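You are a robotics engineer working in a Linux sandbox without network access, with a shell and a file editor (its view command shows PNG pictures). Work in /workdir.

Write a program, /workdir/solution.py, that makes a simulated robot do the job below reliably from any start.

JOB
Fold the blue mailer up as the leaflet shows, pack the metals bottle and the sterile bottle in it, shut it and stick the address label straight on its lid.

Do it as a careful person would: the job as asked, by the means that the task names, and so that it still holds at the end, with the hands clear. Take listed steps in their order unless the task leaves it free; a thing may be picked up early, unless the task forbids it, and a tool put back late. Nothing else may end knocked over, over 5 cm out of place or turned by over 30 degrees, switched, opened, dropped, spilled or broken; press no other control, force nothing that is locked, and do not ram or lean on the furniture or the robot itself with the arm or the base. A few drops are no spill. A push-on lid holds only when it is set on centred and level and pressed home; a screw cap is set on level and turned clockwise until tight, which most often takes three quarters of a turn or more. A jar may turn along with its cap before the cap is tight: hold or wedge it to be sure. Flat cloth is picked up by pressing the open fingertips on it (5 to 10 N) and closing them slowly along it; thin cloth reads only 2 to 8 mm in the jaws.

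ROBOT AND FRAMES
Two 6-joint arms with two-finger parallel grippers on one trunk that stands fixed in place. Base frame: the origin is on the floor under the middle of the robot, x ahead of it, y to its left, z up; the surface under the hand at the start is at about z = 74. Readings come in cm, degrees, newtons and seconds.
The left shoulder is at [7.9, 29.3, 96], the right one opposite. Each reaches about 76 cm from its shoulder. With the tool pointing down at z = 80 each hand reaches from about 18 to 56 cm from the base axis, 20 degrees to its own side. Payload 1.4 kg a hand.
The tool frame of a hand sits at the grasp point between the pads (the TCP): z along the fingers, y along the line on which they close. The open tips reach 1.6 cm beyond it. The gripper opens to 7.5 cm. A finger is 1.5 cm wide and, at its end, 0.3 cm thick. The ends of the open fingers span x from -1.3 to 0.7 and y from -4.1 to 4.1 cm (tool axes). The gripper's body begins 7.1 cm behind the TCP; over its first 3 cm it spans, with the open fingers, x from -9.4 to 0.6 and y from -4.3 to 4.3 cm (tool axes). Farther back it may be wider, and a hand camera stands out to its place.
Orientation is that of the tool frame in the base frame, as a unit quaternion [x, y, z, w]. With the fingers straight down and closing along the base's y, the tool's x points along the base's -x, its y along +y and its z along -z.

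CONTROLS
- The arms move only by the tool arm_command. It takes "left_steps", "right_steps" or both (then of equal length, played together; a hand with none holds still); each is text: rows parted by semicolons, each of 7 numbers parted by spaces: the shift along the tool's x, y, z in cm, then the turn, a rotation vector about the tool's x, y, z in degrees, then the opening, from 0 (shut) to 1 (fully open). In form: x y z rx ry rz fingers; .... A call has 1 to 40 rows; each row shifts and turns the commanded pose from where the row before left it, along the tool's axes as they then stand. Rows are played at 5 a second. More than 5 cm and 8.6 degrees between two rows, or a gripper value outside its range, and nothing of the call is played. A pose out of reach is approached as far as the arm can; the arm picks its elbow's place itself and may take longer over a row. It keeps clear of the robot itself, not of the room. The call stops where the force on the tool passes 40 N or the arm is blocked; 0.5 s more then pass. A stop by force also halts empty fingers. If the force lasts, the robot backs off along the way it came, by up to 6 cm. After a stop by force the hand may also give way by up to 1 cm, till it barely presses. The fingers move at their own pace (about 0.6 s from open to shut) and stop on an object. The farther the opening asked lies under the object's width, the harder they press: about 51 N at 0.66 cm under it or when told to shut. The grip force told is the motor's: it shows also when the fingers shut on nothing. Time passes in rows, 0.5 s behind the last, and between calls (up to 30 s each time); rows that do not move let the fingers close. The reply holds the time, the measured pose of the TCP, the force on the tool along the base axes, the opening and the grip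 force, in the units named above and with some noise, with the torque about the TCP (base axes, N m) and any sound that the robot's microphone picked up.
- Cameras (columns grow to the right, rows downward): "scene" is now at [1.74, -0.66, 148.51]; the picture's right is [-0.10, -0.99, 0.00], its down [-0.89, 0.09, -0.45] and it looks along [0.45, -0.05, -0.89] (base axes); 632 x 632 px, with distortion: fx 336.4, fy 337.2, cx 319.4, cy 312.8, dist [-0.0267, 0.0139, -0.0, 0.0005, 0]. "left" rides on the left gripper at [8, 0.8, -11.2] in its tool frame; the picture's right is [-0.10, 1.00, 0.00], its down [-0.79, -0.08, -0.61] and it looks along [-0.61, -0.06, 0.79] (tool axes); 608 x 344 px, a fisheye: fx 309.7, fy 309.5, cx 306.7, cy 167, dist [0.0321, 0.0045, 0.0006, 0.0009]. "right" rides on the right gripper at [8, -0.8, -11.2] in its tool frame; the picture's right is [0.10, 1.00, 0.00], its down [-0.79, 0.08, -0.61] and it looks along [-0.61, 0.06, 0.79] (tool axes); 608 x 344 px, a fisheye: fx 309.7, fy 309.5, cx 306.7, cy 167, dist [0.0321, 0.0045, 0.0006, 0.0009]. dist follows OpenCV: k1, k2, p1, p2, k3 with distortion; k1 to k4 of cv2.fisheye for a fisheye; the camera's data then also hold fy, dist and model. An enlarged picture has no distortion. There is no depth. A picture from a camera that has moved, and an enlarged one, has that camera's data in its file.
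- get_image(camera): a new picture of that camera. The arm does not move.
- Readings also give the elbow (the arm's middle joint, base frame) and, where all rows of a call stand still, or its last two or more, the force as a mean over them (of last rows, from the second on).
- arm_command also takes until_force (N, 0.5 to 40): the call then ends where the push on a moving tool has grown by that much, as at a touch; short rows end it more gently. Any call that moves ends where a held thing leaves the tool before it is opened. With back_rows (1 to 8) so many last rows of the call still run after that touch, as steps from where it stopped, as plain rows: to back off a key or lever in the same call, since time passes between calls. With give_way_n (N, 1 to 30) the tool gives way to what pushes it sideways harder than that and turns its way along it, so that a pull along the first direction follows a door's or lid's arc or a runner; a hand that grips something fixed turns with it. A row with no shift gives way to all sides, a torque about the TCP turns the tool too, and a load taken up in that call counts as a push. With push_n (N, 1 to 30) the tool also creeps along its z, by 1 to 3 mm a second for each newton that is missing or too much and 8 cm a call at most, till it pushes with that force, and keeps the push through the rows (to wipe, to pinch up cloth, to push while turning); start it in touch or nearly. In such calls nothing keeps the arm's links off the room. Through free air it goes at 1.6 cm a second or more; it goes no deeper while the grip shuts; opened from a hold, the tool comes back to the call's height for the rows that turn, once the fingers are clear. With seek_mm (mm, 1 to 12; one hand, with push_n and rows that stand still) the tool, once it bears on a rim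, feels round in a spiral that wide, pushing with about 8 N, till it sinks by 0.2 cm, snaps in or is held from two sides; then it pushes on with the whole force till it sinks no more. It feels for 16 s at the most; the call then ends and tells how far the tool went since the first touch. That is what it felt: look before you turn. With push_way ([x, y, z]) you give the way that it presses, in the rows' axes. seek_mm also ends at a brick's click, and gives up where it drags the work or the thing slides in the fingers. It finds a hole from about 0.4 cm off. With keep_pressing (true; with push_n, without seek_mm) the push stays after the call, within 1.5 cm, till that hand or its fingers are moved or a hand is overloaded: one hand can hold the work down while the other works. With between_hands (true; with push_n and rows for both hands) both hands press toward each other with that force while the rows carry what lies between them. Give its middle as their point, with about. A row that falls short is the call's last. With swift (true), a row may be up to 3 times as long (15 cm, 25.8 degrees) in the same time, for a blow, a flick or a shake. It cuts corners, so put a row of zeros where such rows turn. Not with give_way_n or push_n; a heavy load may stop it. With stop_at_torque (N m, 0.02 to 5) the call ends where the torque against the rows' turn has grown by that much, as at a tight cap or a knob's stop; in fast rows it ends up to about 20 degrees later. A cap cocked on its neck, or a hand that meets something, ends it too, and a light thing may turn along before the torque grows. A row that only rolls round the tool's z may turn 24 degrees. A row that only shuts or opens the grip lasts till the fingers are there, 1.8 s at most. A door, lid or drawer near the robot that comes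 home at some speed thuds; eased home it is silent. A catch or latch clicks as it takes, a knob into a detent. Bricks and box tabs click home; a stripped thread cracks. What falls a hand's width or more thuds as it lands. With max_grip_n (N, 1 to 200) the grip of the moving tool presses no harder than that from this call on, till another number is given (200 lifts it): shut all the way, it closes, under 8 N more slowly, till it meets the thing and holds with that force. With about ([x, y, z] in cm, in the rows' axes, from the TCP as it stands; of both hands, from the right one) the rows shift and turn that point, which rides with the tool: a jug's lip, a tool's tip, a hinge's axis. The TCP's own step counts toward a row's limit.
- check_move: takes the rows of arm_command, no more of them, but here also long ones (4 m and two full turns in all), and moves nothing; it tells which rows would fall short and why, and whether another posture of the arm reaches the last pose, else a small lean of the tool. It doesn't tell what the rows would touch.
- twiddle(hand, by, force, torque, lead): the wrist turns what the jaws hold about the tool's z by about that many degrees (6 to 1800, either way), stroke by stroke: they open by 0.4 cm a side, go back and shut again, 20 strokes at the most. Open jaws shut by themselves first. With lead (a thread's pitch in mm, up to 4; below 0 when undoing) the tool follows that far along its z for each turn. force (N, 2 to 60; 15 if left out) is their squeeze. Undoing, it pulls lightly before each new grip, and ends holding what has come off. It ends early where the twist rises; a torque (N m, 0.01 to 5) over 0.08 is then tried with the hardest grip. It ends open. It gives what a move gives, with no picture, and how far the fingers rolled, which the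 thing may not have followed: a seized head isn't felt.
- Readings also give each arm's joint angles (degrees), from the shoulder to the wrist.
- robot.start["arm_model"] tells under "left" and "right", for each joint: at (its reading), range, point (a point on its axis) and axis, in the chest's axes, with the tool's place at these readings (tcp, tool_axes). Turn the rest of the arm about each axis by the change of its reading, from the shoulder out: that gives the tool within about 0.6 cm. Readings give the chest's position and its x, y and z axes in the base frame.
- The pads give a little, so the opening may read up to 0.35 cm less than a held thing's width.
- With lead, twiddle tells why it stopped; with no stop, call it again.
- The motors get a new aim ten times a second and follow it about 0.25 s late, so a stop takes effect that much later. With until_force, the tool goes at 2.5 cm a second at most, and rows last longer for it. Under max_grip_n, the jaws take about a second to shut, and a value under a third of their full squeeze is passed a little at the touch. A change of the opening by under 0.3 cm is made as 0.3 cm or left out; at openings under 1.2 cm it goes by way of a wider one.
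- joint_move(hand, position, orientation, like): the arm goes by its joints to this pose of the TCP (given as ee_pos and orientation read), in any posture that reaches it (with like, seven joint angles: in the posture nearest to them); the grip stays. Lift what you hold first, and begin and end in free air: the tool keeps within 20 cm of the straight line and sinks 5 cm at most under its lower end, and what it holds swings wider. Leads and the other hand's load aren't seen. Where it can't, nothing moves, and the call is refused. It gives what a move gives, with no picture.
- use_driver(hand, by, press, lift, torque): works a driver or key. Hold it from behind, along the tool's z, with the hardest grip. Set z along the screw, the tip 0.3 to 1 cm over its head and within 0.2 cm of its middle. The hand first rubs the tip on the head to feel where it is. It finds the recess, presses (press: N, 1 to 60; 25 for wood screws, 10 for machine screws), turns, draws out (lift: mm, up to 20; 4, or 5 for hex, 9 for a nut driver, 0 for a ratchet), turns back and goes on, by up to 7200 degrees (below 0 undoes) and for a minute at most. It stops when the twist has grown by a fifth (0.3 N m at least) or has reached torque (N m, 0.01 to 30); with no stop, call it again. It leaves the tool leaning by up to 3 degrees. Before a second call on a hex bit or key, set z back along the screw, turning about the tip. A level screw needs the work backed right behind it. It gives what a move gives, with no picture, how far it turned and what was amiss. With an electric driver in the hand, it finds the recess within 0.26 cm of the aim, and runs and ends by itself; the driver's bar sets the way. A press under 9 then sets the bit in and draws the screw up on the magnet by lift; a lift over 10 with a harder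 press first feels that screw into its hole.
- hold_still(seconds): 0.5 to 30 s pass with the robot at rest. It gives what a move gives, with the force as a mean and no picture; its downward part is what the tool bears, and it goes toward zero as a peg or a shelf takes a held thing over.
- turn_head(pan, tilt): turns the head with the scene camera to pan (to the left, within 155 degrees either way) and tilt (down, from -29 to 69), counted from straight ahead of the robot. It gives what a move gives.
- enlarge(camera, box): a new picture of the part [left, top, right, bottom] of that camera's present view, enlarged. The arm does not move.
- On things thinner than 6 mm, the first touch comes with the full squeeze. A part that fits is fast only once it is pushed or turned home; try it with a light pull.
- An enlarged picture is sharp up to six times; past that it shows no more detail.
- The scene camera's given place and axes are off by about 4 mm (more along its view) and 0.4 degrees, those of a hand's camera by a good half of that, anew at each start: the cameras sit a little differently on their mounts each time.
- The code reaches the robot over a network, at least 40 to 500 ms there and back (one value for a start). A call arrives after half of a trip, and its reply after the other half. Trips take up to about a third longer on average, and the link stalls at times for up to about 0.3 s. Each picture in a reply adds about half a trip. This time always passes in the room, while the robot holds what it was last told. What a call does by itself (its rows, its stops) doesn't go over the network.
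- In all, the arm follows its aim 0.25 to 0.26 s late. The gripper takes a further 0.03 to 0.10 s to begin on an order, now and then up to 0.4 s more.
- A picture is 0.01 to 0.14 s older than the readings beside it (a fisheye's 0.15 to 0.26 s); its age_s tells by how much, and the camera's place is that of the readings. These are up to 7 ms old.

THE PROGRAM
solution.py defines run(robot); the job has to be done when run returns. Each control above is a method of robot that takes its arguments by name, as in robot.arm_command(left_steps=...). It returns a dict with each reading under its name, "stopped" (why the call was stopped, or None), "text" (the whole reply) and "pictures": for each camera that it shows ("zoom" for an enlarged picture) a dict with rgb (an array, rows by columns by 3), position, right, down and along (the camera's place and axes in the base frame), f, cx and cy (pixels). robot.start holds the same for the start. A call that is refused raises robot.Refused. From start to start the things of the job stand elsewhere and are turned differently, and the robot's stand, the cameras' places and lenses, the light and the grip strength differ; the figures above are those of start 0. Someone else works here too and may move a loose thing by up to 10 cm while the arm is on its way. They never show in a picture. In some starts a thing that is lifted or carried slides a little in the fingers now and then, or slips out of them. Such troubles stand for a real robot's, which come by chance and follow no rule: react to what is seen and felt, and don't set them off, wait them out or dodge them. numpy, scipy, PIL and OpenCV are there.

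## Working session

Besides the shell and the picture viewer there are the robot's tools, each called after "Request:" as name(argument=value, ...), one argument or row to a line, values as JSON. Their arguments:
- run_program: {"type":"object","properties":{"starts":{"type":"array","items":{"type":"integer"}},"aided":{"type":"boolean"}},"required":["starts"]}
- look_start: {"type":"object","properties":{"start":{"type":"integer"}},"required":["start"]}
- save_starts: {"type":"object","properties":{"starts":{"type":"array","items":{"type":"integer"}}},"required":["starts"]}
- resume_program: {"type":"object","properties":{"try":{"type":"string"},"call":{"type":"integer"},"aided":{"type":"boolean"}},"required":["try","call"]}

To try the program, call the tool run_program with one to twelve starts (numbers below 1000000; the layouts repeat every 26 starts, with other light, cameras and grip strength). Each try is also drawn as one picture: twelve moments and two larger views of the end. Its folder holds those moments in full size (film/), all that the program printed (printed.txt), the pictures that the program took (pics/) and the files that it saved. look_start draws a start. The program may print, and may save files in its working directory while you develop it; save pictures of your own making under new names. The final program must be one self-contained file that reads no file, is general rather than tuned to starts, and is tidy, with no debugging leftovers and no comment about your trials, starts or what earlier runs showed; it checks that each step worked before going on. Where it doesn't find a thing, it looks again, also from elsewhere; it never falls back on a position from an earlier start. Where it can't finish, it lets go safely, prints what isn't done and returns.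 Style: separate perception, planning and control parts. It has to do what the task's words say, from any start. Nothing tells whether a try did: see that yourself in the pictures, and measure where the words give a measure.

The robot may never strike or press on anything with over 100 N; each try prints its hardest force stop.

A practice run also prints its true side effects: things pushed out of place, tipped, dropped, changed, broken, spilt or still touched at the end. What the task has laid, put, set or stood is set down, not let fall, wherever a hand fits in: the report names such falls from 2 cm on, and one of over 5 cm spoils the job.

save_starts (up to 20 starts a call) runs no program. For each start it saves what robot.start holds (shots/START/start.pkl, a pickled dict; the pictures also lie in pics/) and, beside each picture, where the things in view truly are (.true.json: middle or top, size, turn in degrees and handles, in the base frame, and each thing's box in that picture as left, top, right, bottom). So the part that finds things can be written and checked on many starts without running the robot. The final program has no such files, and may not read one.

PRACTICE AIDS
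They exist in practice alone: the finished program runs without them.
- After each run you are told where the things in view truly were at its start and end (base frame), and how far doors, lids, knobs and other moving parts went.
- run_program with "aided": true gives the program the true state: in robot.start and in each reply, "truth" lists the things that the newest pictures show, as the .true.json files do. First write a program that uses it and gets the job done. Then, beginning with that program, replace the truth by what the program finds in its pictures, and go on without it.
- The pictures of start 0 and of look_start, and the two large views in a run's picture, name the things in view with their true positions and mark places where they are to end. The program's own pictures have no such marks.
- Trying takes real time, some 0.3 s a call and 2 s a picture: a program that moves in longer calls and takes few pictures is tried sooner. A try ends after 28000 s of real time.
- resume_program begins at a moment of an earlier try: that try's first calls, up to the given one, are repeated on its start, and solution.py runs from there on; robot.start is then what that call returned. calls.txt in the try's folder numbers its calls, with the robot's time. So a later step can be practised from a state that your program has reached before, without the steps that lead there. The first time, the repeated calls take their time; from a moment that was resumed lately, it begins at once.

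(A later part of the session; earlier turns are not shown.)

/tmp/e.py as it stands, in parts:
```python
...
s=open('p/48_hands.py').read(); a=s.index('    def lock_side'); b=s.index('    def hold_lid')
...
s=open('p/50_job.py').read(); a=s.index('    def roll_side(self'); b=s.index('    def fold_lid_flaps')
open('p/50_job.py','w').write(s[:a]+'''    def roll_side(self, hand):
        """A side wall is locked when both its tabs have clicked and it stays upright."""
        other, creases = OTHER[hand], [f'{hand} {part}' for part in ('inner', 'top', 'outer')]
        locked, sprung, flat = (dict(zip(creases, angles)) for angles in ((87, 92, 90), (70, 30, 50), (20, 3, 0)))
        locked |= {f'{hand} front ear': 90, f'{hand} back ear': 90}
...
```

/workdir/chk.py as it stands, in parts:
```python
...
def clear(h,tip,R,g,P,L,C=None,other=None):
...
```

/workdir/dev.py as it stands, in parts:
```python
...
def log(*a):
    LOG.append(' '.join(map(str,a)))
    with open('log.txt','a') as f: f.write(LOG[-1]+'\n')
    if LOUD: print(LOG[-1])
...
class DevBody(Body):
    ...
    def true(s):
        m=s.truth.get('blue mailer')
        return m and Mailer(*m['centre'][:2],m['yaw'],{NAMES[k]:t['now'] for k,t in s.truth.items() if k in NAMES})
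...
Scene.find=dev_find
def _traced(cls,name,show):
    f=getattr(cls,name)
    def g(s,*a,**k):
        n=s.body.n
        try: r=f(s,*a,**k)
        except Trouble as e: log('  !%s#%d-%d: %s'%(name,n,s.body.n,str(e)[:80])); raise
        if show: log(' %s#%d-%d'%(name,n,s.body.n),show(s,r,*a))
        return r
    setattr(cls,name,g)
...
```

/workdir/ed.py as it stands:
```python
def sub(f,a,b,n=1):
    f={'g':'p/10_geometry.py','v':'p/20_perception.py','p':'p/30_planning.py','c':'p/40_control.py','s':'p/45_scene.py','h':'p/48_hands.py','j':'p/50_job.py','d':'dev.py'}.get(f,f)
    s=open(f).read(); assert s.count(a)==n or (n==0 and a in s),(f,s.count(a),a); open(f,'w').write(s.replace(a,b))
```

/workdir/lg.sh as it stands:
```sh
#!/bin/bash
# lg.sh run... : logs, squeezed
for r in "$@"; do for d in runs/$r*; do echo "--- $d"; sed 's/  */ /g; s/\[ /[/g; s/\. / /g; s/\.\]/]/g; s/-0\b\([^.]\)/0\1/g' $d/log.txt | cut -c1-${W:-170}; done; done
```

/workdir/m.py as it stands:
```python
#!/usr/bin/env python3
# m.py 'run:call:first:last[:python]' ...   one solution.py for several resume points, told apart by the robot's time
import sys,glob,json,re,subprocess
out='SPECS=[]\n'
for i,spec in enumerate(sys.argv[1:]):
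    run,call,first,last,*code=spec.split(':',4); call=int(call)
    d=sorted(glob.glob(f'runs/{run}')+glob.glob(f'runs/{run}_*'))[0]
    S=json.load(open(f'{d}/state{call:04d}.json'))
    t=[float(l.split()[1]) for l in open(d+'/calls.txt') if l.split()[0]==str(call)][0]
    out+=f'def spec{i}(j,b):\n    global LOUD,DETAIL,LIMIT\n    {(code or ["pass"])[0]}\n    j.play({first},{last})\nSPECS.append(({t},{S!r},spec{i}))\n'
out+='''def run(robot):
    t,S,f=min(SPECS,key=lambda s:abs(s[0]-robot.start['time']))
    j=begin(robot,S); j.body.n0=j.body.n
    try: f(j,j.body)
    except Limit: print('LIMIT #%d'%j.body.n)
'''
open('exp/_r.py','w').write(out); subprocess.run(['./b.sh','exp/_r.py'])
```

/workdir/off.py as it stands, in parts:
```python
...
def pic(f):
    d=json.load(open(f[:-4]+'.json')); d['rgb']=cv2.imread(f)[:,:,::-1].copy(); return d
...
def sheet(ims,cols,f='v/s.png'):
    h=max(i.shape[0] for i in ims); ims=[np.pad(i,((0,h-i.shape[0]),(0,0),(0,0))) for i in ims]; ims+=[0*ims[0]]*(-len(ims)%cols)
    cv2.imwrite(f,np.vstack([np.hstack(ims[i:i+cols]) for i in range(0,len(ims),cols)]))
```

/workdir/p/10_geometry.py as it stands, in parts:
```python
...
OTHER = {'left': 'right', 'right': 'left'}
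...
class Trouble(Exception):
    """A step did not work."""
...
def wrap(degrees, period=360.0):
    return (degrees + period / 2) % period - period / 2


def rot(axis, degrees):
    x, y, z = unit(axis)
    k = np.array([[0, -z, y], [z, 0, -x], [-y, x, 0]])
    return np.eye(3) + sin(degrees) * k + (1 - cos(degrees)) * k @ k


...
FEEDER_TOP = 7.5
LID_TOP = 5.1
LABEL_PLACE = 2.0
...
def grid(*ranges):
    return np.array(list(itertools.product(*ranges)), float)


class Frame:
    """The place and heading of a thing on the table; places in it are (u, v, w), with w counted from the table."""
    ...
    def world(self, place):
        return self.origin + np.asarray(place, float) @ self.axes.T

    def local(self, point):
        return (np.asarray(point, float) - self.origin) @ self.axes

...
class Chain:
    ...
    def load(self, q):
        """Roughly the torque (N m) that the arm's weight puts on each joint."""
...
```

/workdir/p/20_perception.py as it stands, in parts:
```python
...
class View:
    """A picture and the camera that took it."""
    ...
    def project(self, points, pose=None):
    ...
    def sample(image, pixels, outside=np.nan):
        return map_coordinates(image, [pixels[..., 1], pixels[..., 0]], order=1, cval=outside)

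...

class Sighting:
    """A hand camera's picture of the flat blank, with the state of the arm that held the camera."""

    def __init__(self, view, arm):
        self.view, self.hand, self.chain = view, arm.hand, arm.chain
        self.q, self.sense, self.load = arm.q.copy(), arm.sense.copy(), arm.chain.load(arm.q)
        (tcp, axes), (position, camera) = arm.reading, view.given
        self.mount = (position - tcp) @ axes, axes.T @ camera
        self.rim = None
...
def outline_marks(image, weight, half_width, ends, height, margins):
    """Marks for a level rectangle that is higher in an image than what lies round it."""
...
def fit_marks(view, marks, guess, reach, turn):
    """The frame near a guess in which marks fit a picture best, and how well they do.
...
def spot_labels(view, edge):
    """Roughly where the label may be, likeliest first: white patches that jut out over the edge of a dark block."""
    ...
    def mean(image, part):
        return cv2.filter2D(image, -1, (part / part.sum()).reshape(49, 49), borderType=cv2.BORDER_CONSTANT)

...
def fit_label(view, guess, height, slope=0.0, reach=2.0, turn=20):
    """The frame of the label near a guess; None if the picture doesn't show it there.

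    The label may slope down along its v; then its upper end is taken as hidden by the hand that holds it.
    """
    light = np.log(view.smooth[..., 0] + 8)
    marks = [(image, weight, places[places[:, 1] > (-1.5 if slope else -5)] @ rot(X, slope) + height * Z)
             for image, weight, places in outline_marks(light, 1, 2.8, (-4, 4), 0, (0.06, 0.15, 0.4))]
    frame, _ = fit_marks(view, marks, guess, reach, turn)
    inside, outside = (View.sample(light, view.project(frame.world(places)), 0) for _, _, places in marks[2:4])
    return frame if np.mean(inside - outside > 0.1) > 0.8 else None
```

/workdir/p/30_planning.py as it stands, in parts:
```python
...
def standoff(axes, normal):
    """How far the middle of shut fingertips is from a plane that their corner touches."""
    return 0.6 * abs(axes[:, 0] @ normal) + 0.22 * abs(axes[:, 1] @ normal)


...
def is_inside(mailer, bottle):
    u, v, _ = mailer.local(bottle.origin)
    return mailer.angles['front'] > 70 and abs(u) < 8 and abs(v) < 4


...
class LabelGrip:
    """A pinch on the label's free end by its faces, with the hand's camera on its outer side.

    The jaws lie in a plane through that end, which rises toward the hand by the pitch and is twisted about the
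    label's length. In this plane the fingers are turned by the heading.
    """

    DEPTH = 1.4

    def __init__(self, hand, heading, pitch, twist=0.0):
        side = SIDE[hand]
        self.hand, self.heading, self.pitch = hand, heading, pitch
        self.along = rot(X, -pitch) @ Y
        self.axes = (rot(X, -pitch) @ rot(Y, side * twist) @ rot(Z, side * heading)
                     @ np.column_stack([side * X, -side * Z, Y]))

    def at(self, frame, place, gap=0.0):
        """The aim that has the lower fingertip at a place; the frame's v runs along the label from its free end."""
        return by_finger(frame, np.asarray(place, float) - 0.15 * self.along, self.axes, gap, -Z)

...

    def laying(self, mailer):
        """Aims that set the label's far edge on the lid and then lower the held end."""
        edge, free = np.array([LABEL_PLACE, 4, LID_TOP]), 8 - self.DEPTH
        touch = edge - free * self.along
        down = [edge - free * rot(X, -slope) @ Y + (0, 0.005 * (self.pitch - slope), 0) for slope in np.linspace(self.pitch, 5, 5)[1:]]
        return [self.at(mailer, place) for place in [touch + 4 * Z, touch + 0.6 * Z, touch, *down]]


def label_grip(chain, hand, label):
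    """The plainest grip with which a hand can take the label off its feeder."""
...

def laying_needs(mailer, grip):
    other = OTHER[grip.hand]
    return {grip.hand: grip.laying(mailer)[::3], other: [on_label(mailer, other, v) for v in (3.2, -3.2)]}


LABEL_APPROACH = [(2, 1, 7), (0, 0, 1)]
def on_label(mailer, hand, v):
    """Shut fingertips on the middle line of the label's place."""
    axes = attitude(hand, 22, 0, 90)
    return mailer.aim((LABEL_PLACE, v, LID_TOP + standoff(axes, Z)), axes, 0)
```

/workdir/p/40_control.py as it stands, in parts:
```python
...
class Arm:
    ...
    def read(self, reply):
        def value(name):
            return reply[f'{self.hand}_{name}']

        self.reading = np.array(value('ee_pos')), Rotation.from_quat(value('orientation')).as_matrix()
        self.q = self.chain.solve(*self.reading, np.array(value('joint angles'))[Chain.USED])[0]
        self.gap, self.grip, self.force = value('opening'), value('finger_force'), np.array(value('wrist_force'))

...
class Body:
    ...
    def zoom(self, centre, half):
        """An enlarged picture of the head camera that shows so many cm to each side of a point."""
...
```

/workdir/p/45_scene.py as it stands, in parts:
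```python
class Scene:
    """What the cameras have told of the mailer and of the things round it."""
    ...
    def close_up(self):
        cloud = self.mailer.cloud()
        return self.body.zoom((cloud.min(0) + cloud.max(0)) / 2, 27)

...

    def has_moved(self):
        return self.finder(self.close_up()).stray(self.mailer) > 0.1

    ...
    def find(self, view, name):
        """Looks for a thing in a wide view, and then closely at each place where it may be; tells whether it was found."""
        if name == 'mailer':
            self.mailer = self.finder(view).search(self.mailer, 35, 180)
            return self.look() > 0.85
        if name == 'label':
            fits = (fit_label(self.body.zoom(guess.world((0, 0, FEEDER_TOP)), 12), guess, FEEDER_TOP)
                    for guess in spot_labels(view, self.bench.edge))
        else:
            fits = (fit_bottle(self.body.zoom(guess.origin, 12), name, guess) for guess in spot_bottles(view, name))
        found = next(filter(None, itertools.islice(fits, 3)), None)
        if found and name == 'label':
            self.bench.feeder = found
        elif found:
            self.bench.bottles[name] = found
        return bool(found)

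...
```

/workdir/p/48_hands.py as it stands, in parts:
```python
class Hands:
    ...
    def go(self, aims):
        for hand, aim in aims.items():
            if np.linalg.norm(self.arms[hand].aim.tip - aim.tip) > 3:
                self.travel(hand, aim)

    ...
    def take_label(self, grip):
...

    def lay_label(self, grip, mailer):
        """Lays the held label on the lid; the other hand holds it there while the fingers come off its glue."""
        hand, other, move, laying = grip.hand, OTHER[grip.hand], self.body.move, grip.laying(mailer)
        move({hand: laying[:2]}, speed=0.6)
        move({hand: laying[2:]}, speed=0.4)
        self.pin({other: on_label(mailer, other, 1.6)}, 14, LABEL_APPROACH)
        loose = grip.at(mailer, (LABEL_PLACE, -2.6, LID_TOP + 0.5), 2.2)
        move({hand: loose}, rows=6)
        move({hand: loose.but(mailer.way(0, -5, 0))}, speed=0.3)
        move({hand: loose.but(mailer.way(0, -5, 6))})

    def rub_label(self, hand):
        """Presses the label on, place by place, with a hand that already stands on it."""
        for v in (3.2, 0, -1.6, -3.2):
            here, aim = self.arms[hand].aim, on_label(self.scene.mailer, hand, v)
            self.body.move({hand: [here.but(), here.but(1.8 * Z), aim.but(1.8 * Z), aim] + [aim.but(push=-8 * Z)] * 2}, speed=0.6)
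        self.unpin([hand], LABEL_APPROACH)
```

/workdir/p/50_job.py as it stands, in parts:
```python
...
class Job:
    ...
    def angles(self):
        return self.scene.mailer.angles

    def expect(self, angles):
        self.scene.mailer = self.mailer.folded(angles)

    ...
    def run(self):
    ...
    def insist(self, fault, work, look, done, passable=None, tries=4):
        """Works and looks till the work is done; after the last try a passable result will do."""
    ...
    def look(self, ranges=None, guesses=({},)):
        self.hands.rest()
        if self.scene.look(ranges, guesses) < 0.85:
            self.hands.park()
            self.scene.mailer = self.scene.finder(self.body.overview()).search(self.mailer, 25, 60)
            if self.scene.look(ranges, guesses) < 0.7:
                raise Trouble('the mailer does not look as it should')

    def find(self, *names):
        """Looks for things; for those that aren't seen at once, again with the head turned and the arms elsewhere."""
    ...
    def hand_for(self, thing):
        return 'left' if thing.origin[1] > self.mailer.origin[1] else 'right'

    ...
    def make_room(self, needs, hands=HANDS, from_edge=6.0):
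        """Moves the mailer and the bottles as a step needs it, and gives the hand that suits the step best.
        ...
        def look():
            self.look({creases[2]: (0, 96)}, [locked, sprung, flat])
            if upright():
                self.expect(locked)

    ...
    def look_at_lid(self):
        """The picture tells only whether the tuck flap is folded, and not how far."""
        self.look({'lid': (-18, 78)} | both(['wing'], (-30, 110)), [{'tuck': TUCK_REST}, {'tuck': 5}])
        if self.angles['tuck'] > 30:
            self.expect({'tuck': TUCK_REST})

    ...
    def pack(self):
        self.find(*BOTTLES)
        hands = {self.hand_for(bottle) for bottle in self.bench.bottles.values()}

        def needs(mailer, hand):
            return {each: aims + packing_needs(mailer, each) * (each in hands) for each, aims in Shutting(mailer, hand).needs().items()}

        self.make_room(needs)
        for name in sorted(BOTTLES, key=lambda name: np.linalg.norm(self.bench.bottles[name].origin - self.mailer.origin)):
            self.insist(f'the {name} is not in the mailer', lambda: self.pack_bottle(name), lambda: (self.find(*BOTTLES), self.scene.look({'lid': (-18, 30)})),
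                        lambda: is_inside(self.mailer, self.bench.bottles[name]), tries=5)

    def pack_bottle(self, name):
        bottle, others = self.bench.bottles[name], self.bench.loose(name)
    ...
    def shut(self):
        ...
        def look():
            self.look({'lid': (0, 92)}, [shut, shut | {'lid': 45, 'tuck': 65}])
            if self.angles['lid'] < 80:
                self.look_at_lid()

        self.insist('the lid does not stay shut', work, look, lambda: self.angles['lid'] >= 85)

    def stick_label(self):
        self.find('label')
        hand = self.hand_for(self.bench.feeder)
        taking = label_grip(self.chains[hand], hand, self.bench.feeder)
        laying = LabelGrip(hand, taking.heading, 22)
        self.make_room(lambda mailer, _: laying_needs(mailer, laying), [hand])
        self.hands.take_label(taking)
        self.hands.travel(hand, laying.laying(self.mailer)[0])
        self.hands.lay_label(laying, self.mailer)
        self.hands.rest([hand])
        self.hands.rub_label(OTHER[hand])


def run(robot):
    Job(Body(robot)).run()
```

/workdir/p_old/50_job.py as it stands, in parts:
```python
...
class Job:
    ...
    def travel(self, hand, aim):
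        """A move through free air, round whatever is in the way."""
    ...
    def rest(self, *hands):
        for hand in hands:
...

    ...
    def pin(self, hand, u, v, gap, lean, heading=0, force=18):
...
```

```bash
cd /workdir && cat > e1.py <<'EOF'
exec(open('ed.py').read())
sub('v','''class Sighting:''','''def lid_is_down(view, mailer):
    """Whether the lid covers the box as one even face, with the front wall's cut edge in view before it."""
    face, rim = (view.project(mailer.world(grid(np.linspace(-8, 8, 33), vs, [LID_TOP])))
                 for vs in (np.linspace(-4.4, 4.4, 45), np.linspace(-5.9, -4.9, 11)))
    shade, blue = np.log(view.sample(view.brightness, face, 0) + 8), view.sample(view.blueness, face, 0)
    uneven = (np.abs(shade - np.median(shade)) > 0.3) | (blue < View.BLUE)
    least_blue = view.sample(view.blueness, rim, 0).reshape(33, -1).min(1)
    return uneven.mean() < 0.03 and np.median(least_blue) < np.median(blue) - 0.07


class Sighting:''')
sub('s','''    def has_moved(self):''','''    def is_shut(self):
        return lid_is_down(self.close_up(), self.mailer)

    def label_near(self, guess, height, slope=0.0):
        return fit_label(self.body.zoom(guess.world(height * Z), 12), guess, height, slope)

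    def has_moved(self):''')
sub('s','''            fits = (fit_label(self.body.zoom(guess.world((0, 0, FEEDER_TOP)), 12), guess, FEEDER_TOP)
                    for guess in spot_labels(view, self.bench.edge))
''','''            fits = (self.label_near(guess, FEEDER_TOP) for guess in spot_labels(view, self.bench.edge))
''')
sub('j','''            self.look({'lid': (0, 92)}, [shut, shut | {'lid': 45, 'tuck': 65}])
            if self.angles['lid'] < 80:
                self.look_at_lid()
''','''            self.look({}, [shut])
            if not self.scene.is_shut():
                self.expect({'lid': 45})
                self.look_at_lid()
''')
sub('j','''lambda: is_inside(self.mailer, self.bench.bottles[name]), tries=5)
''','''lambda: is_inside(self.mailer, self.bench.bottles[name]), tries=5)
        self.bench.bottles.clear()
''')
old=open('p/50_job.py').read(); a=old.index('    def stick_label(self):'); b=old.index('def run(robot):')
open('p/50_job.py','w').write(old[:a]+'''    def stick_label(self):
        self.find('label')
        hand, taken = self.hand_for(self.bench.feeder), []
        laying = LabelGrip(hand, label_grip(self.chains[hand], hand, self.bench.feeder).heading, 22)

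        def take():
            self.make_room(lambda mailer, _: laying_needs(mailer, laying), [hand])
            self.hands.take_label(label_grip(self.chains[hand], hand, self.bench.feeder))
            self.hands.travel(hand, laying.laying(self.mailer)[0])
            if not self.scene.label_near(self.bench.feeder, FEEDER_TOP):
                taken.append(hand)

        self.insist('the label does not come off its feeder', take, lambda: taken or (self.find('label'), self.look()), lambda: taken)
        if self.scene.has_moved():
            self.look()
        self.hands.lay_label(laying)
        self.hands.rest([hand])
        self.hands.rub_label(OTHER[hand])
        self.look()
        label = self.scene.label_near(label_place(self.mailer), LID_TOP)
        if not label or abs(wrap(label.yaw - self.mailer.yaw)) > 8:
            raise Trouble('the label is not seen straight on the lid')


'''+old[b:])
sub('h','''    def lay_label(self, grip, mailer):
        """Lays the held label on the lid; the other hand holds it there while the fingers come off its glue."""
        hand, other, move, laying = grip.hand, OTHER[grip.hand], self.body.move, grip.laying(mailer)
        move({hand: laying[:2]}, speed=0.6)
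        move({hand: laying[2:]}, speed=0.4)
        self.pin({other: on_label(mailer, other, 1.6)}, 14, LABEL_APPROACH)
        loose = grip.at(mailer, (LABEL_PLACE, -2.6, LID_TOP + 0.5), 2.2)
''','''    def line_up_label(self, grip):
        """Holds the label over its place; gives that place as the hand has to aim at it."""
        place = aimed = label_place(self.scene.mailer)
        expected, height, slope = grip.hovering(place)
        for _ in range(2):
            self.body.move({grip.hand: grip.laying(aimed)[0]}, speed=0.6)
            seen = self.scene.label_near(expected, height, slope)
            if seen:
                aimed = Frame(*(aimed.pose + expected.pose - seen.pose))
        return aimed

    def lay_label(self, grip):
        """Lays the held label on the lid; the other hand holds it there while the fingers come off its glue."""
        hand, other, move, mailer = grip.hand, OTHER[grip.hand], self.body.move, self.scene.mailer
        self.go({hand: grip.laying(label_place(mailer))[0]})
        place = self.line_up_label(grip)
        laying = grip.laying(place)
        move({hand: laying[:2]}, speed=0.6)
        move({hand: laying[2:]}, speed=0.4)
        self.pin({other: on_label(mailer, other, 1.6)}, 14, LABEL_APPROACH)
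        loose = grip.at(place, (0, -2.6, LID_TOP + 0.5), 2.2)
''')
sub('j',"self.hands.travel(hand, laying.laying(self.mailer)[0])","self.hands.travel(hand, laying.laying(label_place(self.mailer))[0])")
sub('p','''    def laying(self, mailer):
        """Aims that set the label's far edge on the lid and then lower the held end."""
        edge, free = np.array([LABEL_PLACE, 4, LID_TOP]), 8 - self.DEPTH''','''    def hovering(self, place):
        """Where the label's middle hangs at the first aim for laying it: its frame, its height and its slope."""
        slope = self.pitch + self.DROOP
        middle = np.array([0, 4, LID_TOP + 4]) - (8 - self.DEPTH) * self.along + (4 - self.DEPTH) * rot(X, -slope) @ Y
        return Frame(*place.world(middle)[:2], place.yaw), middle[2], slope

    def laying(self, place):
        """Aims that set the label's far edge on the lid and then lower the held end."""
        edge, free = np.array([0, 4, LID_TOP]), 8 - self.DEPTH''')
sub('p',"return [self.at(mailer, place) for place in [touch + 4 * Z,","return [self.at(place, point) for point in [touch + 4 * Z,")
sub('p',"    DEPTH = 1.4\n","    DEPTH = 1.4\n    DROOP = 6.0\n")
sub('p','''def laying_needs(mailer, grip):''','''def label_place(mailer):
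    return Frame(*mailer.world(LABEL_PLACE * X)[:2], mailer.yaw)


def laying_needs(mailer, grip):''')
sub('p',"grip.laying(mailer)[::3]","grip.laying(label_place(mailer))[::3]")
sub('p','''    """Shut fingertips on the middle line of the label's place."""''','''    """Nearly shut fingertips on the middle line of the label's place."""''')
sub('p',"LID_TOP + standoff(axes, Z)), axes, 0)","LID_TOP + standoff(axes, Z)), axes, 0.6)")
sub('d','''def _traced(''','''_near=Scene.label_near
def dev_near(s,g,h,slope=0.):
    f=_near(s,g,h,slope); t=s.body.truth.get('address label'); T=s.body.true()
    log(' label#%d'%s.body.n,'exp',g.pose,round(h,1),'seen',f and f.pose,*(('true',t['centre'],t['yaw'],t.get('tilt'),'?'*(t['n']!=s.body.n),'on box',T.local(t['centre']),round(wrap(t['yaw']-T.yaw))) if t and T else ())); return f
Scene.label_near=dev_near
_shut=Scene.is_shut
def dev_shut(s):
    r=_shut(s); log(' is_shut',r); return r
Scene.is_shut=dev_shut
def _traced(''')
EOF
python3 e1.py; ./m.py "106_start4:801:8:9:DETAIL=('take_label','lay_label','rub_label'); j.on=('lid',); j.expect({'lid':0}); j.bench.bottles.clear()" "086_start7:344:4:9:DETAIL=('lock_side','raise_side'); j.on=('outer','top','inner')"
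```

```text
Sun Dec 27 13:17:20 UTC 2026
```

Request:
resume_program(
  try="106_start4",
  call=801,
  aided=true,
)

```text
start 4: the program ran to its end; ended at 1862 s after 75 calls; force stops 0; side effects: none; picture: runs/108_start4/film.png
truly, at the start (base frame, cm): blue mailer middle [49.1, -1.5, 74.1], turned -63.0 degrees; metals bottle middle [40.4, 31.6, 75.7], turned -50.0 degrees; blue mailer inside top [49.5, -1.3, 74.2], turned -63.0 degrees; sterile bottle middle [60.6, 31.9, 75.7], turned -68.0 degrees; address label middle [36.5, -35.7, 81.5], turned -75.0 degrees; blue mailer left front ear middle [37.0, 5.4, 74.1], turned to -0.0 degrees (shut 90.0, open 0.0); blue mailer left inner wall middle [41.1, 14.1, 74.1], turned to 0.0 degrees (shut 90.0, open 0.0); blue mailer left wall top middle [42.3, 11.7, 74.1], turned to -0.0 degrees (shut 90.0, open 0.0); blue mailer left outer wall middle [43.6, 9.3, 74.1], turned to 0.0 degrees (shut 90.0, open 0.0); blue mailer left back ear middle [50.6, 12.4, 74.1], turned to 0.0 degrees (shut 90.0, open 0.0); blue mailer front wall middle [42.2, -5.0, 74.1], turned to 0.0 degrees (shut 90.0, open 0.0); blue mailer right front ear middle [47.6, -15.3, 74.1], turned to -0.0 degrees (shut 90.0, open 0.0); blue mailer back wall middle [56.1, 2.1, 74.1], turned to 0.0 degrees (shut 90.0, open 0.0); blue mailer left lid wing middle [58.2, 15.1, 74.1], turned to 0.0 degrees (shut 90.0, open 0.0); label feeder middle [40.6, -34.6, 77.7], turned -75.0 degrees; blue mailer right outer wall middle [54.6, -12.2, 74.1], turned to -0.0 degrees (shut 90.0, open 0.0)
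truly, at the end (base frame, cm): blue mailer middle [43.5, 6.4, 74.1], turned -93.0 degrees; metals bottle middle [44.5, 8.9, 75.9], turned -88.0 degrees; blue mailer inside top [43.9, 6.4, 74.2], turned -93.0 degrees; sterile bottle middle [44.5, 3.3, 75.9], turned -92.0 degrees; address label middle [43.8, 4.5, 79.1], turned -95.0 degrees; label feeder middle [40.6, -34.6, 77.7], turned -75.0 degrees; blue mailer right wall top middle [43.0, -2.9, 79.1], turned to 95.1 degrees (shut 90.0, open 0.0); blue mailer left wall top middle [44.0, 15.8, 79.1], turned to 87.0 degrees (shut 90.0, open 0.0); blue mailer right front ear middle [39.9, -2.7, 76.5], turned to 89.5 degrees (shut 90.0, open 0.0); blue mailer left front ear middle [40.9, 16.0, 76.5], turned to 89.5 degrees (shut 90.0, open 0.0); blue mailer right outer wall middle [43.0, -3.1, 76.6], turned to 89.5 degrees (shut 90.0, open 0.0); blue mailer right lid wing middle [42.9, -2.2, 77.1], turned to 92.9 degrees (shut 90.0, open 0.0); blue mailer right inner wall middle [43.0, -2.6, 76.6], turned to 84.1 degrees (shut 90.0, open 0.0); blue mailer left outer wall middle [44.0, 16.0, 76.6], turned to 89.5 degrees (shut 90.0, open 0.0); blue mailer left inner wall middle [43.9, 15.5, 76.7], turned to 92.2 degrees (shut 90.0, open 0.0); blue mailer left lid wing middle [43.8, 14.8, 77.1], turned to 103.2 degrees (shut 90.0, open 0.0)
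truly, parts that move: blue mailer left front ear turns from 90 (shut) to 0 (open) degrees: -0 at the start, -0 to 89.5 on the way, 89.5 at the end; blue mailer left inner wall turns from 90 (shut) to 0 (open) degrees: 0 at the start, 0 to 92.2 on the way, 92.2 at the end; blue mailer left wall top turns from 90 (shut) to 0 (open) degrees: -0 at the start, -0 to 87.2 on the way, 87 at the end; blue mailer left outer wall turns from 90 (shut) to 0 (open) degrees: 0 at the start, 0 to 89.5 on the way, 89.5 at the end; blue mailer left back ear turns from 90 (shut) to 0 (open) degrees: 0 at the start, 0 to 0 on the way, 0 at the end; blue mailer front wall turns from 90 (shut) to 0 (open) degrees: 0 at the start, 0 to 89.6 on the way, 89.4 at the end; blue mailer right front ear turns from 90 (shut) to 0 (open) degrees: -0 at the start, -0 to 89.5 on the way, 89.5 at the end; blue mailer back wall turns from 90 (shut) to 0 (open) degrees: 0 at the start, 0 to 91.5 on the way, 91.1 at the end
GAVE UP 9 sticking the label on #876 the label is not seen straight on the lid
```

```bash
cd /workdir; W=200 ./lg.sh 108 | tail -100
```

```text
--- runs/108_start4
== 8 shutting the lid
 shut#805-831 left
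 look#834 (43.5 6.4 -93)d[0 0.1]+0 ov0.96 LFE=0(90) LBE=0(90) LW=103(92) RBE=0(90)
 is_shut True
 done #835 t0 cpu2
== 9 sticking the label on
 label#840 exp [36.8 -35.5 290 ] 7.5 seen [36.4 -35.7 284.7] true [36.5, -35.7, 81.5] -75.0 0 on box [42.3 -4.8 7.5] 18
 find#840 label [36 -36 285] d [-0.1 0 ] 0
 841 R[44.2 -9 11.5]3.5/0 F[1 0 1] | [0.1 0 ] 0 lid=91?
 844 R[44.2 -9.3 7.4]3.5/0 F[-2 0 3] | [0.1 0 ] 0 lid=91?
 845 R[43.6 -7 7.2]3.5/0 F[1 -3 2] | [0.1 0 ] 0 lid=91
 846 R[43.3 -6.9 8.8]0.0/31 F[0 -1 -2] | [0.1 0 ] 0 lid=91
 847 | [0.1 0 ] 0 lid=91
 take_label#840-847 (np.float64(-15.0), np.float64(60.0))
 label#849 exp [36.4 -35.7 284.7] 7.5 seen None true [43.7, 5.2, 84.8] -94.0 27 on box [1.1 0.3 10.8] -1
 851 R[1.6 -2.4 11.5]0.0/31 F[-1 -1 2] | [0.1 0 ] 0 lid=91
 label#852 exp [43.6 4.4 -92.9] 10.4 seen None true [43.6, 4.7, 83.9] -94.0 28 on box [1.6 0.2 9.9] -1
 853 R[1.9 -2.4 11.2]0.0/31 F[-4 0 -1] | [0.1 0 ] 0 lid=91
 label#854 exp [43.6 4.4 -92.9] 10.4 seen None true [43.5, 4.5, 83.7] -94.0 28 on box [1.8 0.1 9.7] -1
 855 R[2 -2.3 8 ]0.0/31 F[0 -1 1] | [0.1 0 ] 0 lid=91
 856 R[2 -2.6 5.7]0.0/30 F[4 0 2] | [0.1 0 ] 0 lid=91
 857 L[0.1 2.7 12.9]0.7/0 F[-1 0 -1] R[1.9 -2.6 5.7]0.0/30 F[4 -1 2] | [0 0] 0 lid=91
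 859 L[1.9 1.7 6.5]0.7/0 F[0 0 2] R[1.9 -2.6 5.7]0.0/30 F[4 0 2] | [0 0] 0 lid=91
 860 L[2 1.8 5.9]0.7/0 F[2 3 20] R[1.9 -2.6 5.7]0.0/30 F[4 0 2] | [0 0] 0 lid=91
 861 L[2 1.8 5.9]0.7/0 F[2 4 12] R[1.9 -2.6 5.7]0.0/31 F[4 0 2] | [0 0] 0 lid=91
 862 L[2 1.8 5.9]0.7/0 F[1 -1 16] R[1.9 -2.6 5.6]0.0/31 F[4 -1 2] | [0 0] 0 lid=91
 863 L[2 1.8 5.9]0.7/0 F[0 0 16] R[2.2 -2.5 6.4]2.2/0 F[-1 0 -3] | [0 0] 0 lid=91
 864 L[2 1.8 5.9]0.7/0 F[-1 -1 16] R[1.8 -7 6.5]2.2/0 F[4 2 1] | [0 0] 0 lid=91
 865 L[2 1.8 5.9]0.7/0 F[0 -1 17] R[1.8 -6.9 12.1]2.2/0 F[1 0 -2] | [0 0] 0 lid=91
 RESET 866 right [-52.2 -19.4 17.4 -18.2 -70.9 -18 ]
 868 L[2.1 3.2 5.6]0.7/0 F[1 1 12] | [0 0] 0 lid=91
 869 L[1.9 -0.1 5.6]0.7/0 F[1 1 10] | [0 0] 0 lid=91
 870 L[2 -1.5 5.5]0.7/0 F[0 2 12] | [0 0] 0 lid=91
 871 L[1.9 -3.2 5.4]0.7/0 F[-1 0 9] | [0 0] 0 lid=91
 872 L[-0.1 -2.3 12.2]0.7/0 F[1 1 -2] | [0 0] 0 lid=91
 look#875 (43.5 6.6 -93)d[0 0.2]0 ov0.96 LFE=0(90) LBE=0(90) LW=103(92) RBE=0(90)
 label#876 exp [43.4 4.6 -93.1] 5.1 seen None true [43.8, 4.5, 79.1] -95.0 2 on box [1.9 0.4 5.1] -2
GAVE UP the label is not seen straight on the lid
```

```bash
cd /workdir && ls runs/108_start4/pics | grep png | tail -12; sed -n '864,868p' runs/108_start4/calls.txt; python3 - <<'EOF'
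exec(open('off.py').read())
fs=sorted(glob.glob('runs/108_start4/pics/*zoom.png'))[-6:]
sheet([cv2.resize(cv2.imread(f),(440,440)) for f in fs],3)
EOF
```

```text
908_zoom.png
909_zoom.png
913_scene.png
914_zoom.png
917_right.png
923_zoom.png
924_zoom.png
926_zoom.png
928_zoom.png
932_zoom.png
949_zoom.png
950_zoom.png
864 1829.5 s arm_command
865 1831.2 s arm_command
866 1834.2 s arm_command
867 1835.2 s joint_move
868 1839.2 s arm_command
```

View /workdir/v/s.png

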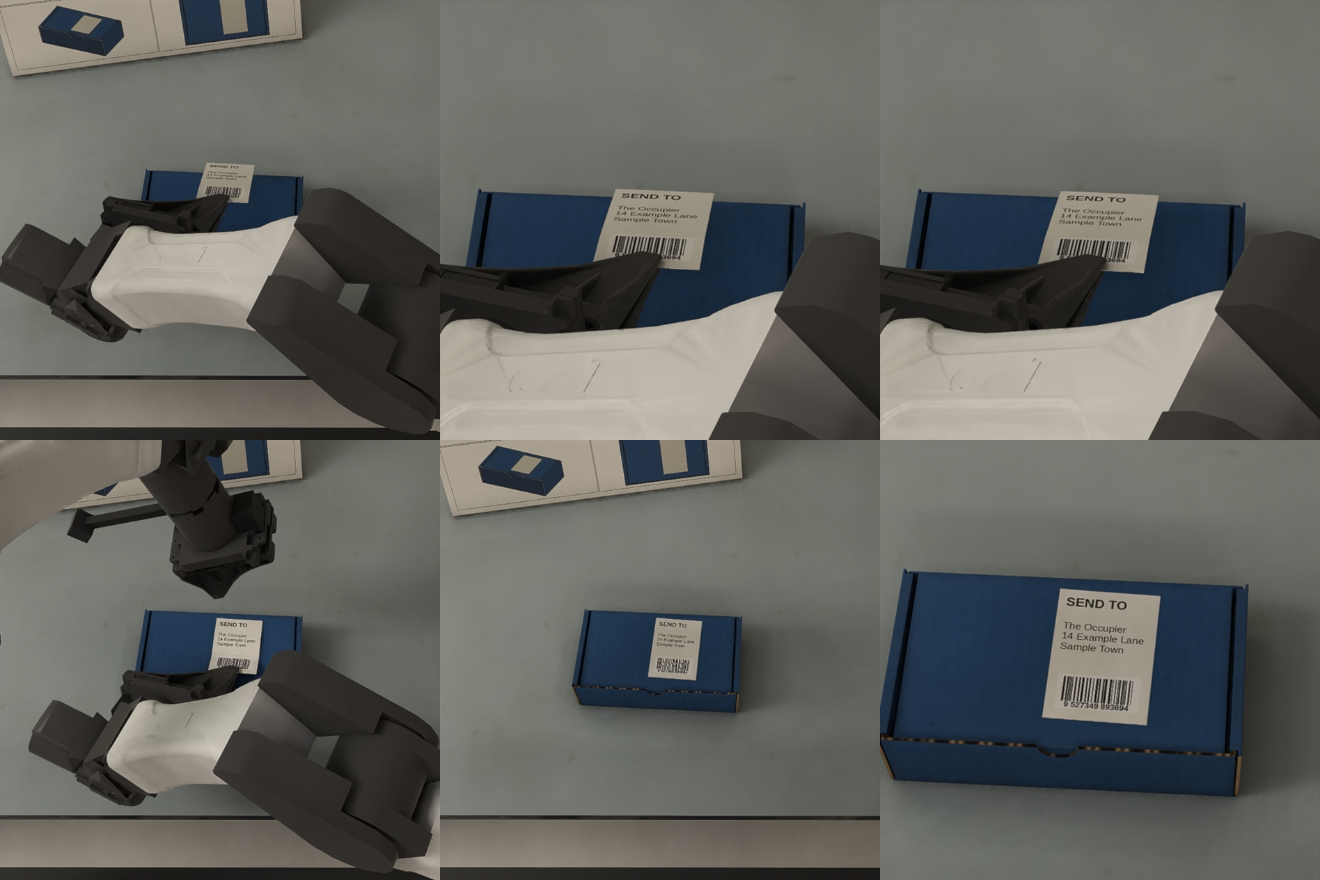

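```bash
cd /workdir && cat > t46.py <<'EOF'
exec(open('off.py').read())
S=json.load(open('runs/108_start4/state0875.json')); he=np.array(S['he'])
def prof(f,F,h,slope=0):
    v=View(pic(f),he); L=np.log(v.smooth[...,0]+8)
    for ax,rng,oth in ((0,np.arange(-3.5,3.5,.02),np.linspace(-1,3.5,12)),(1,np.arange(-5,5,.02),np.linspace(-2.2,2.2,9))):
        P=grid(rng,oth,[0]) if ax==0 else grid(rng,oth,[0])[:,[1,0,2]]
        s=np.median(View.sample(L,v.project(F.world(P@rot(X,slope)+h*Z)),0).reshape(len(rng),-1),1); g=np.gradient(s); n=len(g)//4
        print(f[-12:],'uv'[ax],round(rng[g[:n].argmax()],2),round(rng[-n:][g[-n:].argmin()],2),round(g[:n].max()*50,1),round(g[-n:].min()*50,1))
prof('runs/108_start4/pics/950_zoom.png',Frame(43.8,4.65,-95),5.1)
prof('runs/108_start4/pics/914_zoom.png',Frame(36.4,-35.7,-75),7.5)
prof('runs/108_start4/pics/928_zoom.png',Frame(43.5,4.6,-94),9.7,28)
EOF
python3 t46.py
```

```text
950_zoom.png u -2.8 2.9 12.5 -12.7
950_zoom.png v -4.2 4.1 11.3 -10.8
914_zoom.png u -2.84 2.88 10.2 -10.1
914_zoom.png v -4.0 4.12 7.1 -9.8
928_zoom.png u -2.86 2.84 11.7 -13.7
928_zoom.png v -3.2 3.54 1.9 -2.0
```

```bash
cd /workdir && cat >> t46.py <<'EOF'
def dbg(f,guess,height,slope=0):
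    view=View(pic(f),he); light = np.log(view.smooth[..., 0] + 8)
    marks = [(image, weight, places[places[:, 1] > (-1.5 if slope else -5)] @ rot(X, slope) + height * Z)
             for image, weight, places in outline_marks(light, 1, 2.8, (-4, 4), 0, (0.06, 0.15, 0.4))]
    frame, w = fit_marks(view, marks, guess, 2, 20)
    inside, outside = (View.sample(light, view.project(frame.world(places)), 0) for _, _, places in marks[2:4])
    print(frame.pose,round(w,2),np.mean(inside-outside>.1),(inside-outside).round(1), fit_label(view,guess,height,slope))
dbg('runs/108_start4/pics/950_zoom.png',Frame(43.4,4.6,-93.1),5.1)
dbg('runs/108_start4/pics/928_zoom.png',Frame(43.6,4.4,-92.9),10.4,28)
dbg('runs/108_start4/pics/914_zoom.png',Frame(36.8,-35.5,-70),7.5)
EOF
python3 t46.py | tail -8
```

```text
914_zoom.png u -2.84 2.88 10.2 -10.1
914_zoom.png v -4.0 4.12 7.1 -9.8
928_zoom.png u -2.86 2.84 11.7 -13.7
928_zoom.png v -3.2 3.54 1.9 -2.0
[ 43.9   4.6 -94.4] 1.17 0.8 [ 1.5  1.5  1.5  1.5  1.5  1.5  1.5  1.5  1.5  1.5  1.5  1.5  1.5  1.6  1.6  1.6  1.6  1.6  1.6  1.5  1.5  1.5  1.5  1.5  0.   1.5  0.   1.5  0.   1.5  0.   1.5  0.
  1.5  0.   1.5 -0.   1.5 -0.   1.5] None
[ 41.9   4.8 -94.9] 0.91 0.7916666666666666 [ 1.5  1.5  1.5  1.5  1.5  1.5  1.5  1.5  1.7  1.7  1.7  1.7  1.7  1.7  1.7  1.6  0.   0.1  0.   0.2  0.1  0.2 -0.1  0. ] None
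[ 36.4 -35.7 -75.3] 0.93 1.0 [1.  1.6 1.6 0.7 0.6 1.3 1.2 1.2 1.2 1.2 1.3 1.2 0.8 0.8 0.9 0.9 0.6 1.3 1.3 1.3 1.3 1.3 1.3 1.3 0.8 1.2 0.9 1.2 0.8 1.3 0.8 1.3 0.8 1.2 0.8 1.2 0.8 1.2 0.7 1.2] <__main__.Frame object at 0x7f4230d21c70>
```

```bash
cd /workdir && cat > e1.py <<'EOF'
exec(open('ed.py').read())
sub('v','''    The label may slope down along its v; then its upper end is taken as hidden by the hand that holds it.
    """
    light = np.log(view.smooth[..., 0] + 8)
    marks = [(image, weight, places[places[:, 1] > (-1.5 if slope else -5)] @ rot(X, slope) + height * Z)
             for image, weight, places in outline_marks(light, 1, 2.8, (-4, 4), 0, (0.06, 0.15, 0.4))]
    frame, _ = fit_marks(view, marks, guess, reach, turn)
    inside, outside = (View.sample(light, view.project(frame.world(places)), 0) for _, _, places in marks[2:4])
''','''    A label in the hand slopes down along its v, and only the middle parts of its long edges count.
    """
    light = np.log(view.smooth[..., 0] + 8)
    marks = [(image, weight, places[np.abs(places[:, 1]) < (2.5 if slope else 5)] @ rot(X, slope) + height * Z)
             for image, weight, places in outline_marks(light, 1, 2.83, (-4.05, 4.05), 0, (0.06, 0.15, 0.4))]
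    frame, _ = fit_marks(view, marks, guess, reach, turn)
    inside, outside = (View.sample(light, view.project(frame.world(places)), 0) for _, _, places in marks[2::3])
''')
sub('h','''                aimed = Frame(*(aimed.pose + expected.pose - seen.pose))
''','''                aside = seen.local(expected.origin)[0]
                aimed = Frame(*aimed.world(aside * X)[:2], aimed.yaw + wrap(expected.yaw - seen.yaw))
''')
EOF
python3 e1.py; cat > t46.py <<'EOF'
exec(open('off.py').read())
S=json.load(open('runs/108_start4/state0875.json')); he=np.array(S['he'])
for f,g,h,s in (('950',Frame(43.4,4.6,-93.1),5.1,0),('928',Frame(43.6,4.4,-92.9),10.4,28),('926',Frame(43.6,4.4,-92.9),10.4,28),('914',Frame(36.8,-35.5,-70),7.5,0),('923',Frame(36.4,-35.7,-75),7.5,0)):
    r=fit_label(View(pic(f'runs/108_start4/pics/{f}_zoom.png'),he),g,h,s); print(f,r and (r.pose,r.local(g.origin)))
EOF
python3 t46.py; ./m.py "106_start4:801:8:9:DETAIL=('lay_label',); j.on=('lid',); j.expect({'lid':0}); j.bench.bottles.clear(); b.chk=True" "086_start7:344:4:9:DETAIL=('lock_side','raise_side'); j.on=('outer','top','inner')"
```

```text
950 (array([ 43.7,   4.6, -94.4]), array([ 0. , -0.3,  0. ]))
928 (array([ 43.5,   4.5, -94.9]), array([0.1, 0.1, 0. ]))
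926 (array([ 42.9,   4.9, -94.8]), array([0.4, 0.7, 0. ]))
914 (array([ 36.4, -35.7, -75.3]), array([-0.1,  0.4,  0. ]))
923 None
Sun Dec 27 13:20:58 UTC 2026
```

Request:
resume_program(
  try="086_start7",
  call=344,
  aided=true,
)

```text
start 7: the program ran to its end; ended at 1833 s after 470 calls; force stops 1, the hardest at 40 N; side effects: none; picture: runs/109_start7/film.png
truly, at the start (base frame, cm): blue mailer middle [38.0, 18.2, 74.1], turned -117.0 degrees; metals bottle middle [38.1, 41.3, 75.7], turned 1.0 degrees; blue mailer inside top [38.4, 18.0, 74.2], turned -117.0 degrees; sterile bottle middle [58.5, 34.8, 75.7], turned -59.0 degrees; address label middle [61.0, -19.4, 81.5], turned -125.0 degrees; blue mailer right inner wall middle [30.0, 2.6, 74.1], turned to 0.0 degrees (shut 90.0, open 0.0); blue mailer left front ear middle [36.5, 32.0, 74.1], turned to -0.0 degrees (shut 90.0, open 0.0); blue mailer right wall top middle [31.2, 5.0, 74.1], turned to 0.0 degrees (shut 90.0, open 0.0); blue mailer right outer wall middle [32.5, 7.4, 74.1], turned to 0.0 degrees (shut 90.0, open 0.0); blue mailer left wall top middle [44.8, 31.4, 74.1], turned to 0.0 degrees (shut 90.0, open 0.0); blue mailer right front ear middle [25.9, 11.3, 74.1], turned to -0.0 degrees (shut 90.0, open 0.0); blue mailer left inner wall middle [46.0, 33.8, 74.1], turned to 0.0 degrees (shut 90.0, open 0.0); blue mailer left outer wall middle [43.5, 28.9, 74.1], turned to 0.0 degrees (shut 90.0, open 0.0); blue mailer right back ear middle [39.5, 4.3, 74.1], turned to 0.0 degrees (shut 90.0, open 0.0); blue mailer front wall middle [31.1, 21.7, 74.1], turned to 0.0 degrees (shut 90.0, open 0.0); blue mailer left back ear middle [50.1, 25.0, 74.1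], turned to 0.0 degrees (shut 90.0, open 0.0)
truly, at the end (base frame, cm): blue mailer middle [36.0, 10.0, 74.1], turned -81.0 degrees; metals bottle middle [33.4, 51.2, 75.7], turned -60.0 degrees; blue mailer inside top [36.4, 10.1, 74.2], turned -81.0 degrees; sterile bottle middle [45.3, 51.4, 75.7], turned -90.0 degrees; address label middle [61.0, -19.4, 81.5], turned -125.0 degrees; blue mailer left lid wing middle [38.9, 21.1, 84.5], turned to 18.5 degrees (shut 90.0, open 0.0); blue mailer left wall top middle [34.6, 19.3, 79.1], turned to 90.5 degrees (shut 90.0, open 0.0); blue mailer left outer wall middle [34.6, 19.5, 76.6], turned to 89.5 degrees (shut 90.0, open 0.0); blue mailer left inner wall middle [34.6, 19.0, 76.6], turned to 88.7 degrees (shut 90.0, open 0.0); blue mailer left front ear middle [31.6, 18.8, 76.5], turned to 89.4 degrees (shut 90.0, open 0.0); blue mailer tuck flap middle [41.0, 10.8, 91.7], turned to -0.0 degrees (shut 90.0, open 0.0); blue mailer right wall top middle [37.9, -2.5, 78.3], turned to 41.8 degrees (shut 90.0, open 0.0); blue mailer right lid wing middle [43.0, 0.4, 84.5], turned to -9.6 degrees (shut 90.0, open 0.0); blue mailer lid middle [41.1, 10.8, 84.3], turned to -0.1 degrees (shut 90.0, open 0.0); blue mailer right inner wall middle [37.6, -0.2, 79.4], turned to 63.9 degrees (shut 90.0, open 0.0); blue mailer right outer wall middle [37.7, -1.0, 76.1], turned to 51.8 degrees (shut 90.0, open 0.0)
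truly, parts that move: blue mailer right inner wall turns from 90 (shut) to 0 (open) degrees: 0 at the start, -0.3 to 114 on the way, 63.9 at the end; blue mailer left front ear turns from 90 (shut) to 0 (open) degrees: -0 at the start, -0 to 121.9 on the way, 89.4 at the end; blue mailer right wall top turns from 90 (shut) to 0 (open) degrees: 0 at the start, -2.1 to 101.3 on the way, 41.8 at the end; blue mailer right outer wall turns from 90 (shut) to 0 (open) degrees: 0 at the start, -0.4 to 90.5 on the way, 51.8 at the end; blue mailer left wall top turns from 90 (shut) to 0 (open) degrees: 0 at the start, -2.2 to 92.4 on the way, 90.5 at the end; blue mailer right front ear turns from 90 (shut) to 0 (open) degrees: -0 at the start, -33.5 to 152.3 on the way, 86.2 at the end; blue mailer left inner wall turns from 90 (shut) to 0 (open) degrees: 0 at the start, 0 to 126.6 on the way, 88.7 at the end; blue mailer left outer wall turns from 90 (shut) to 0 (open) degrees: 0 at the start, -0.2 to 95.4 on the way, 89.5 at the end
GAVE UP 5 rolling the side walls #814 the right wall does not lock
```

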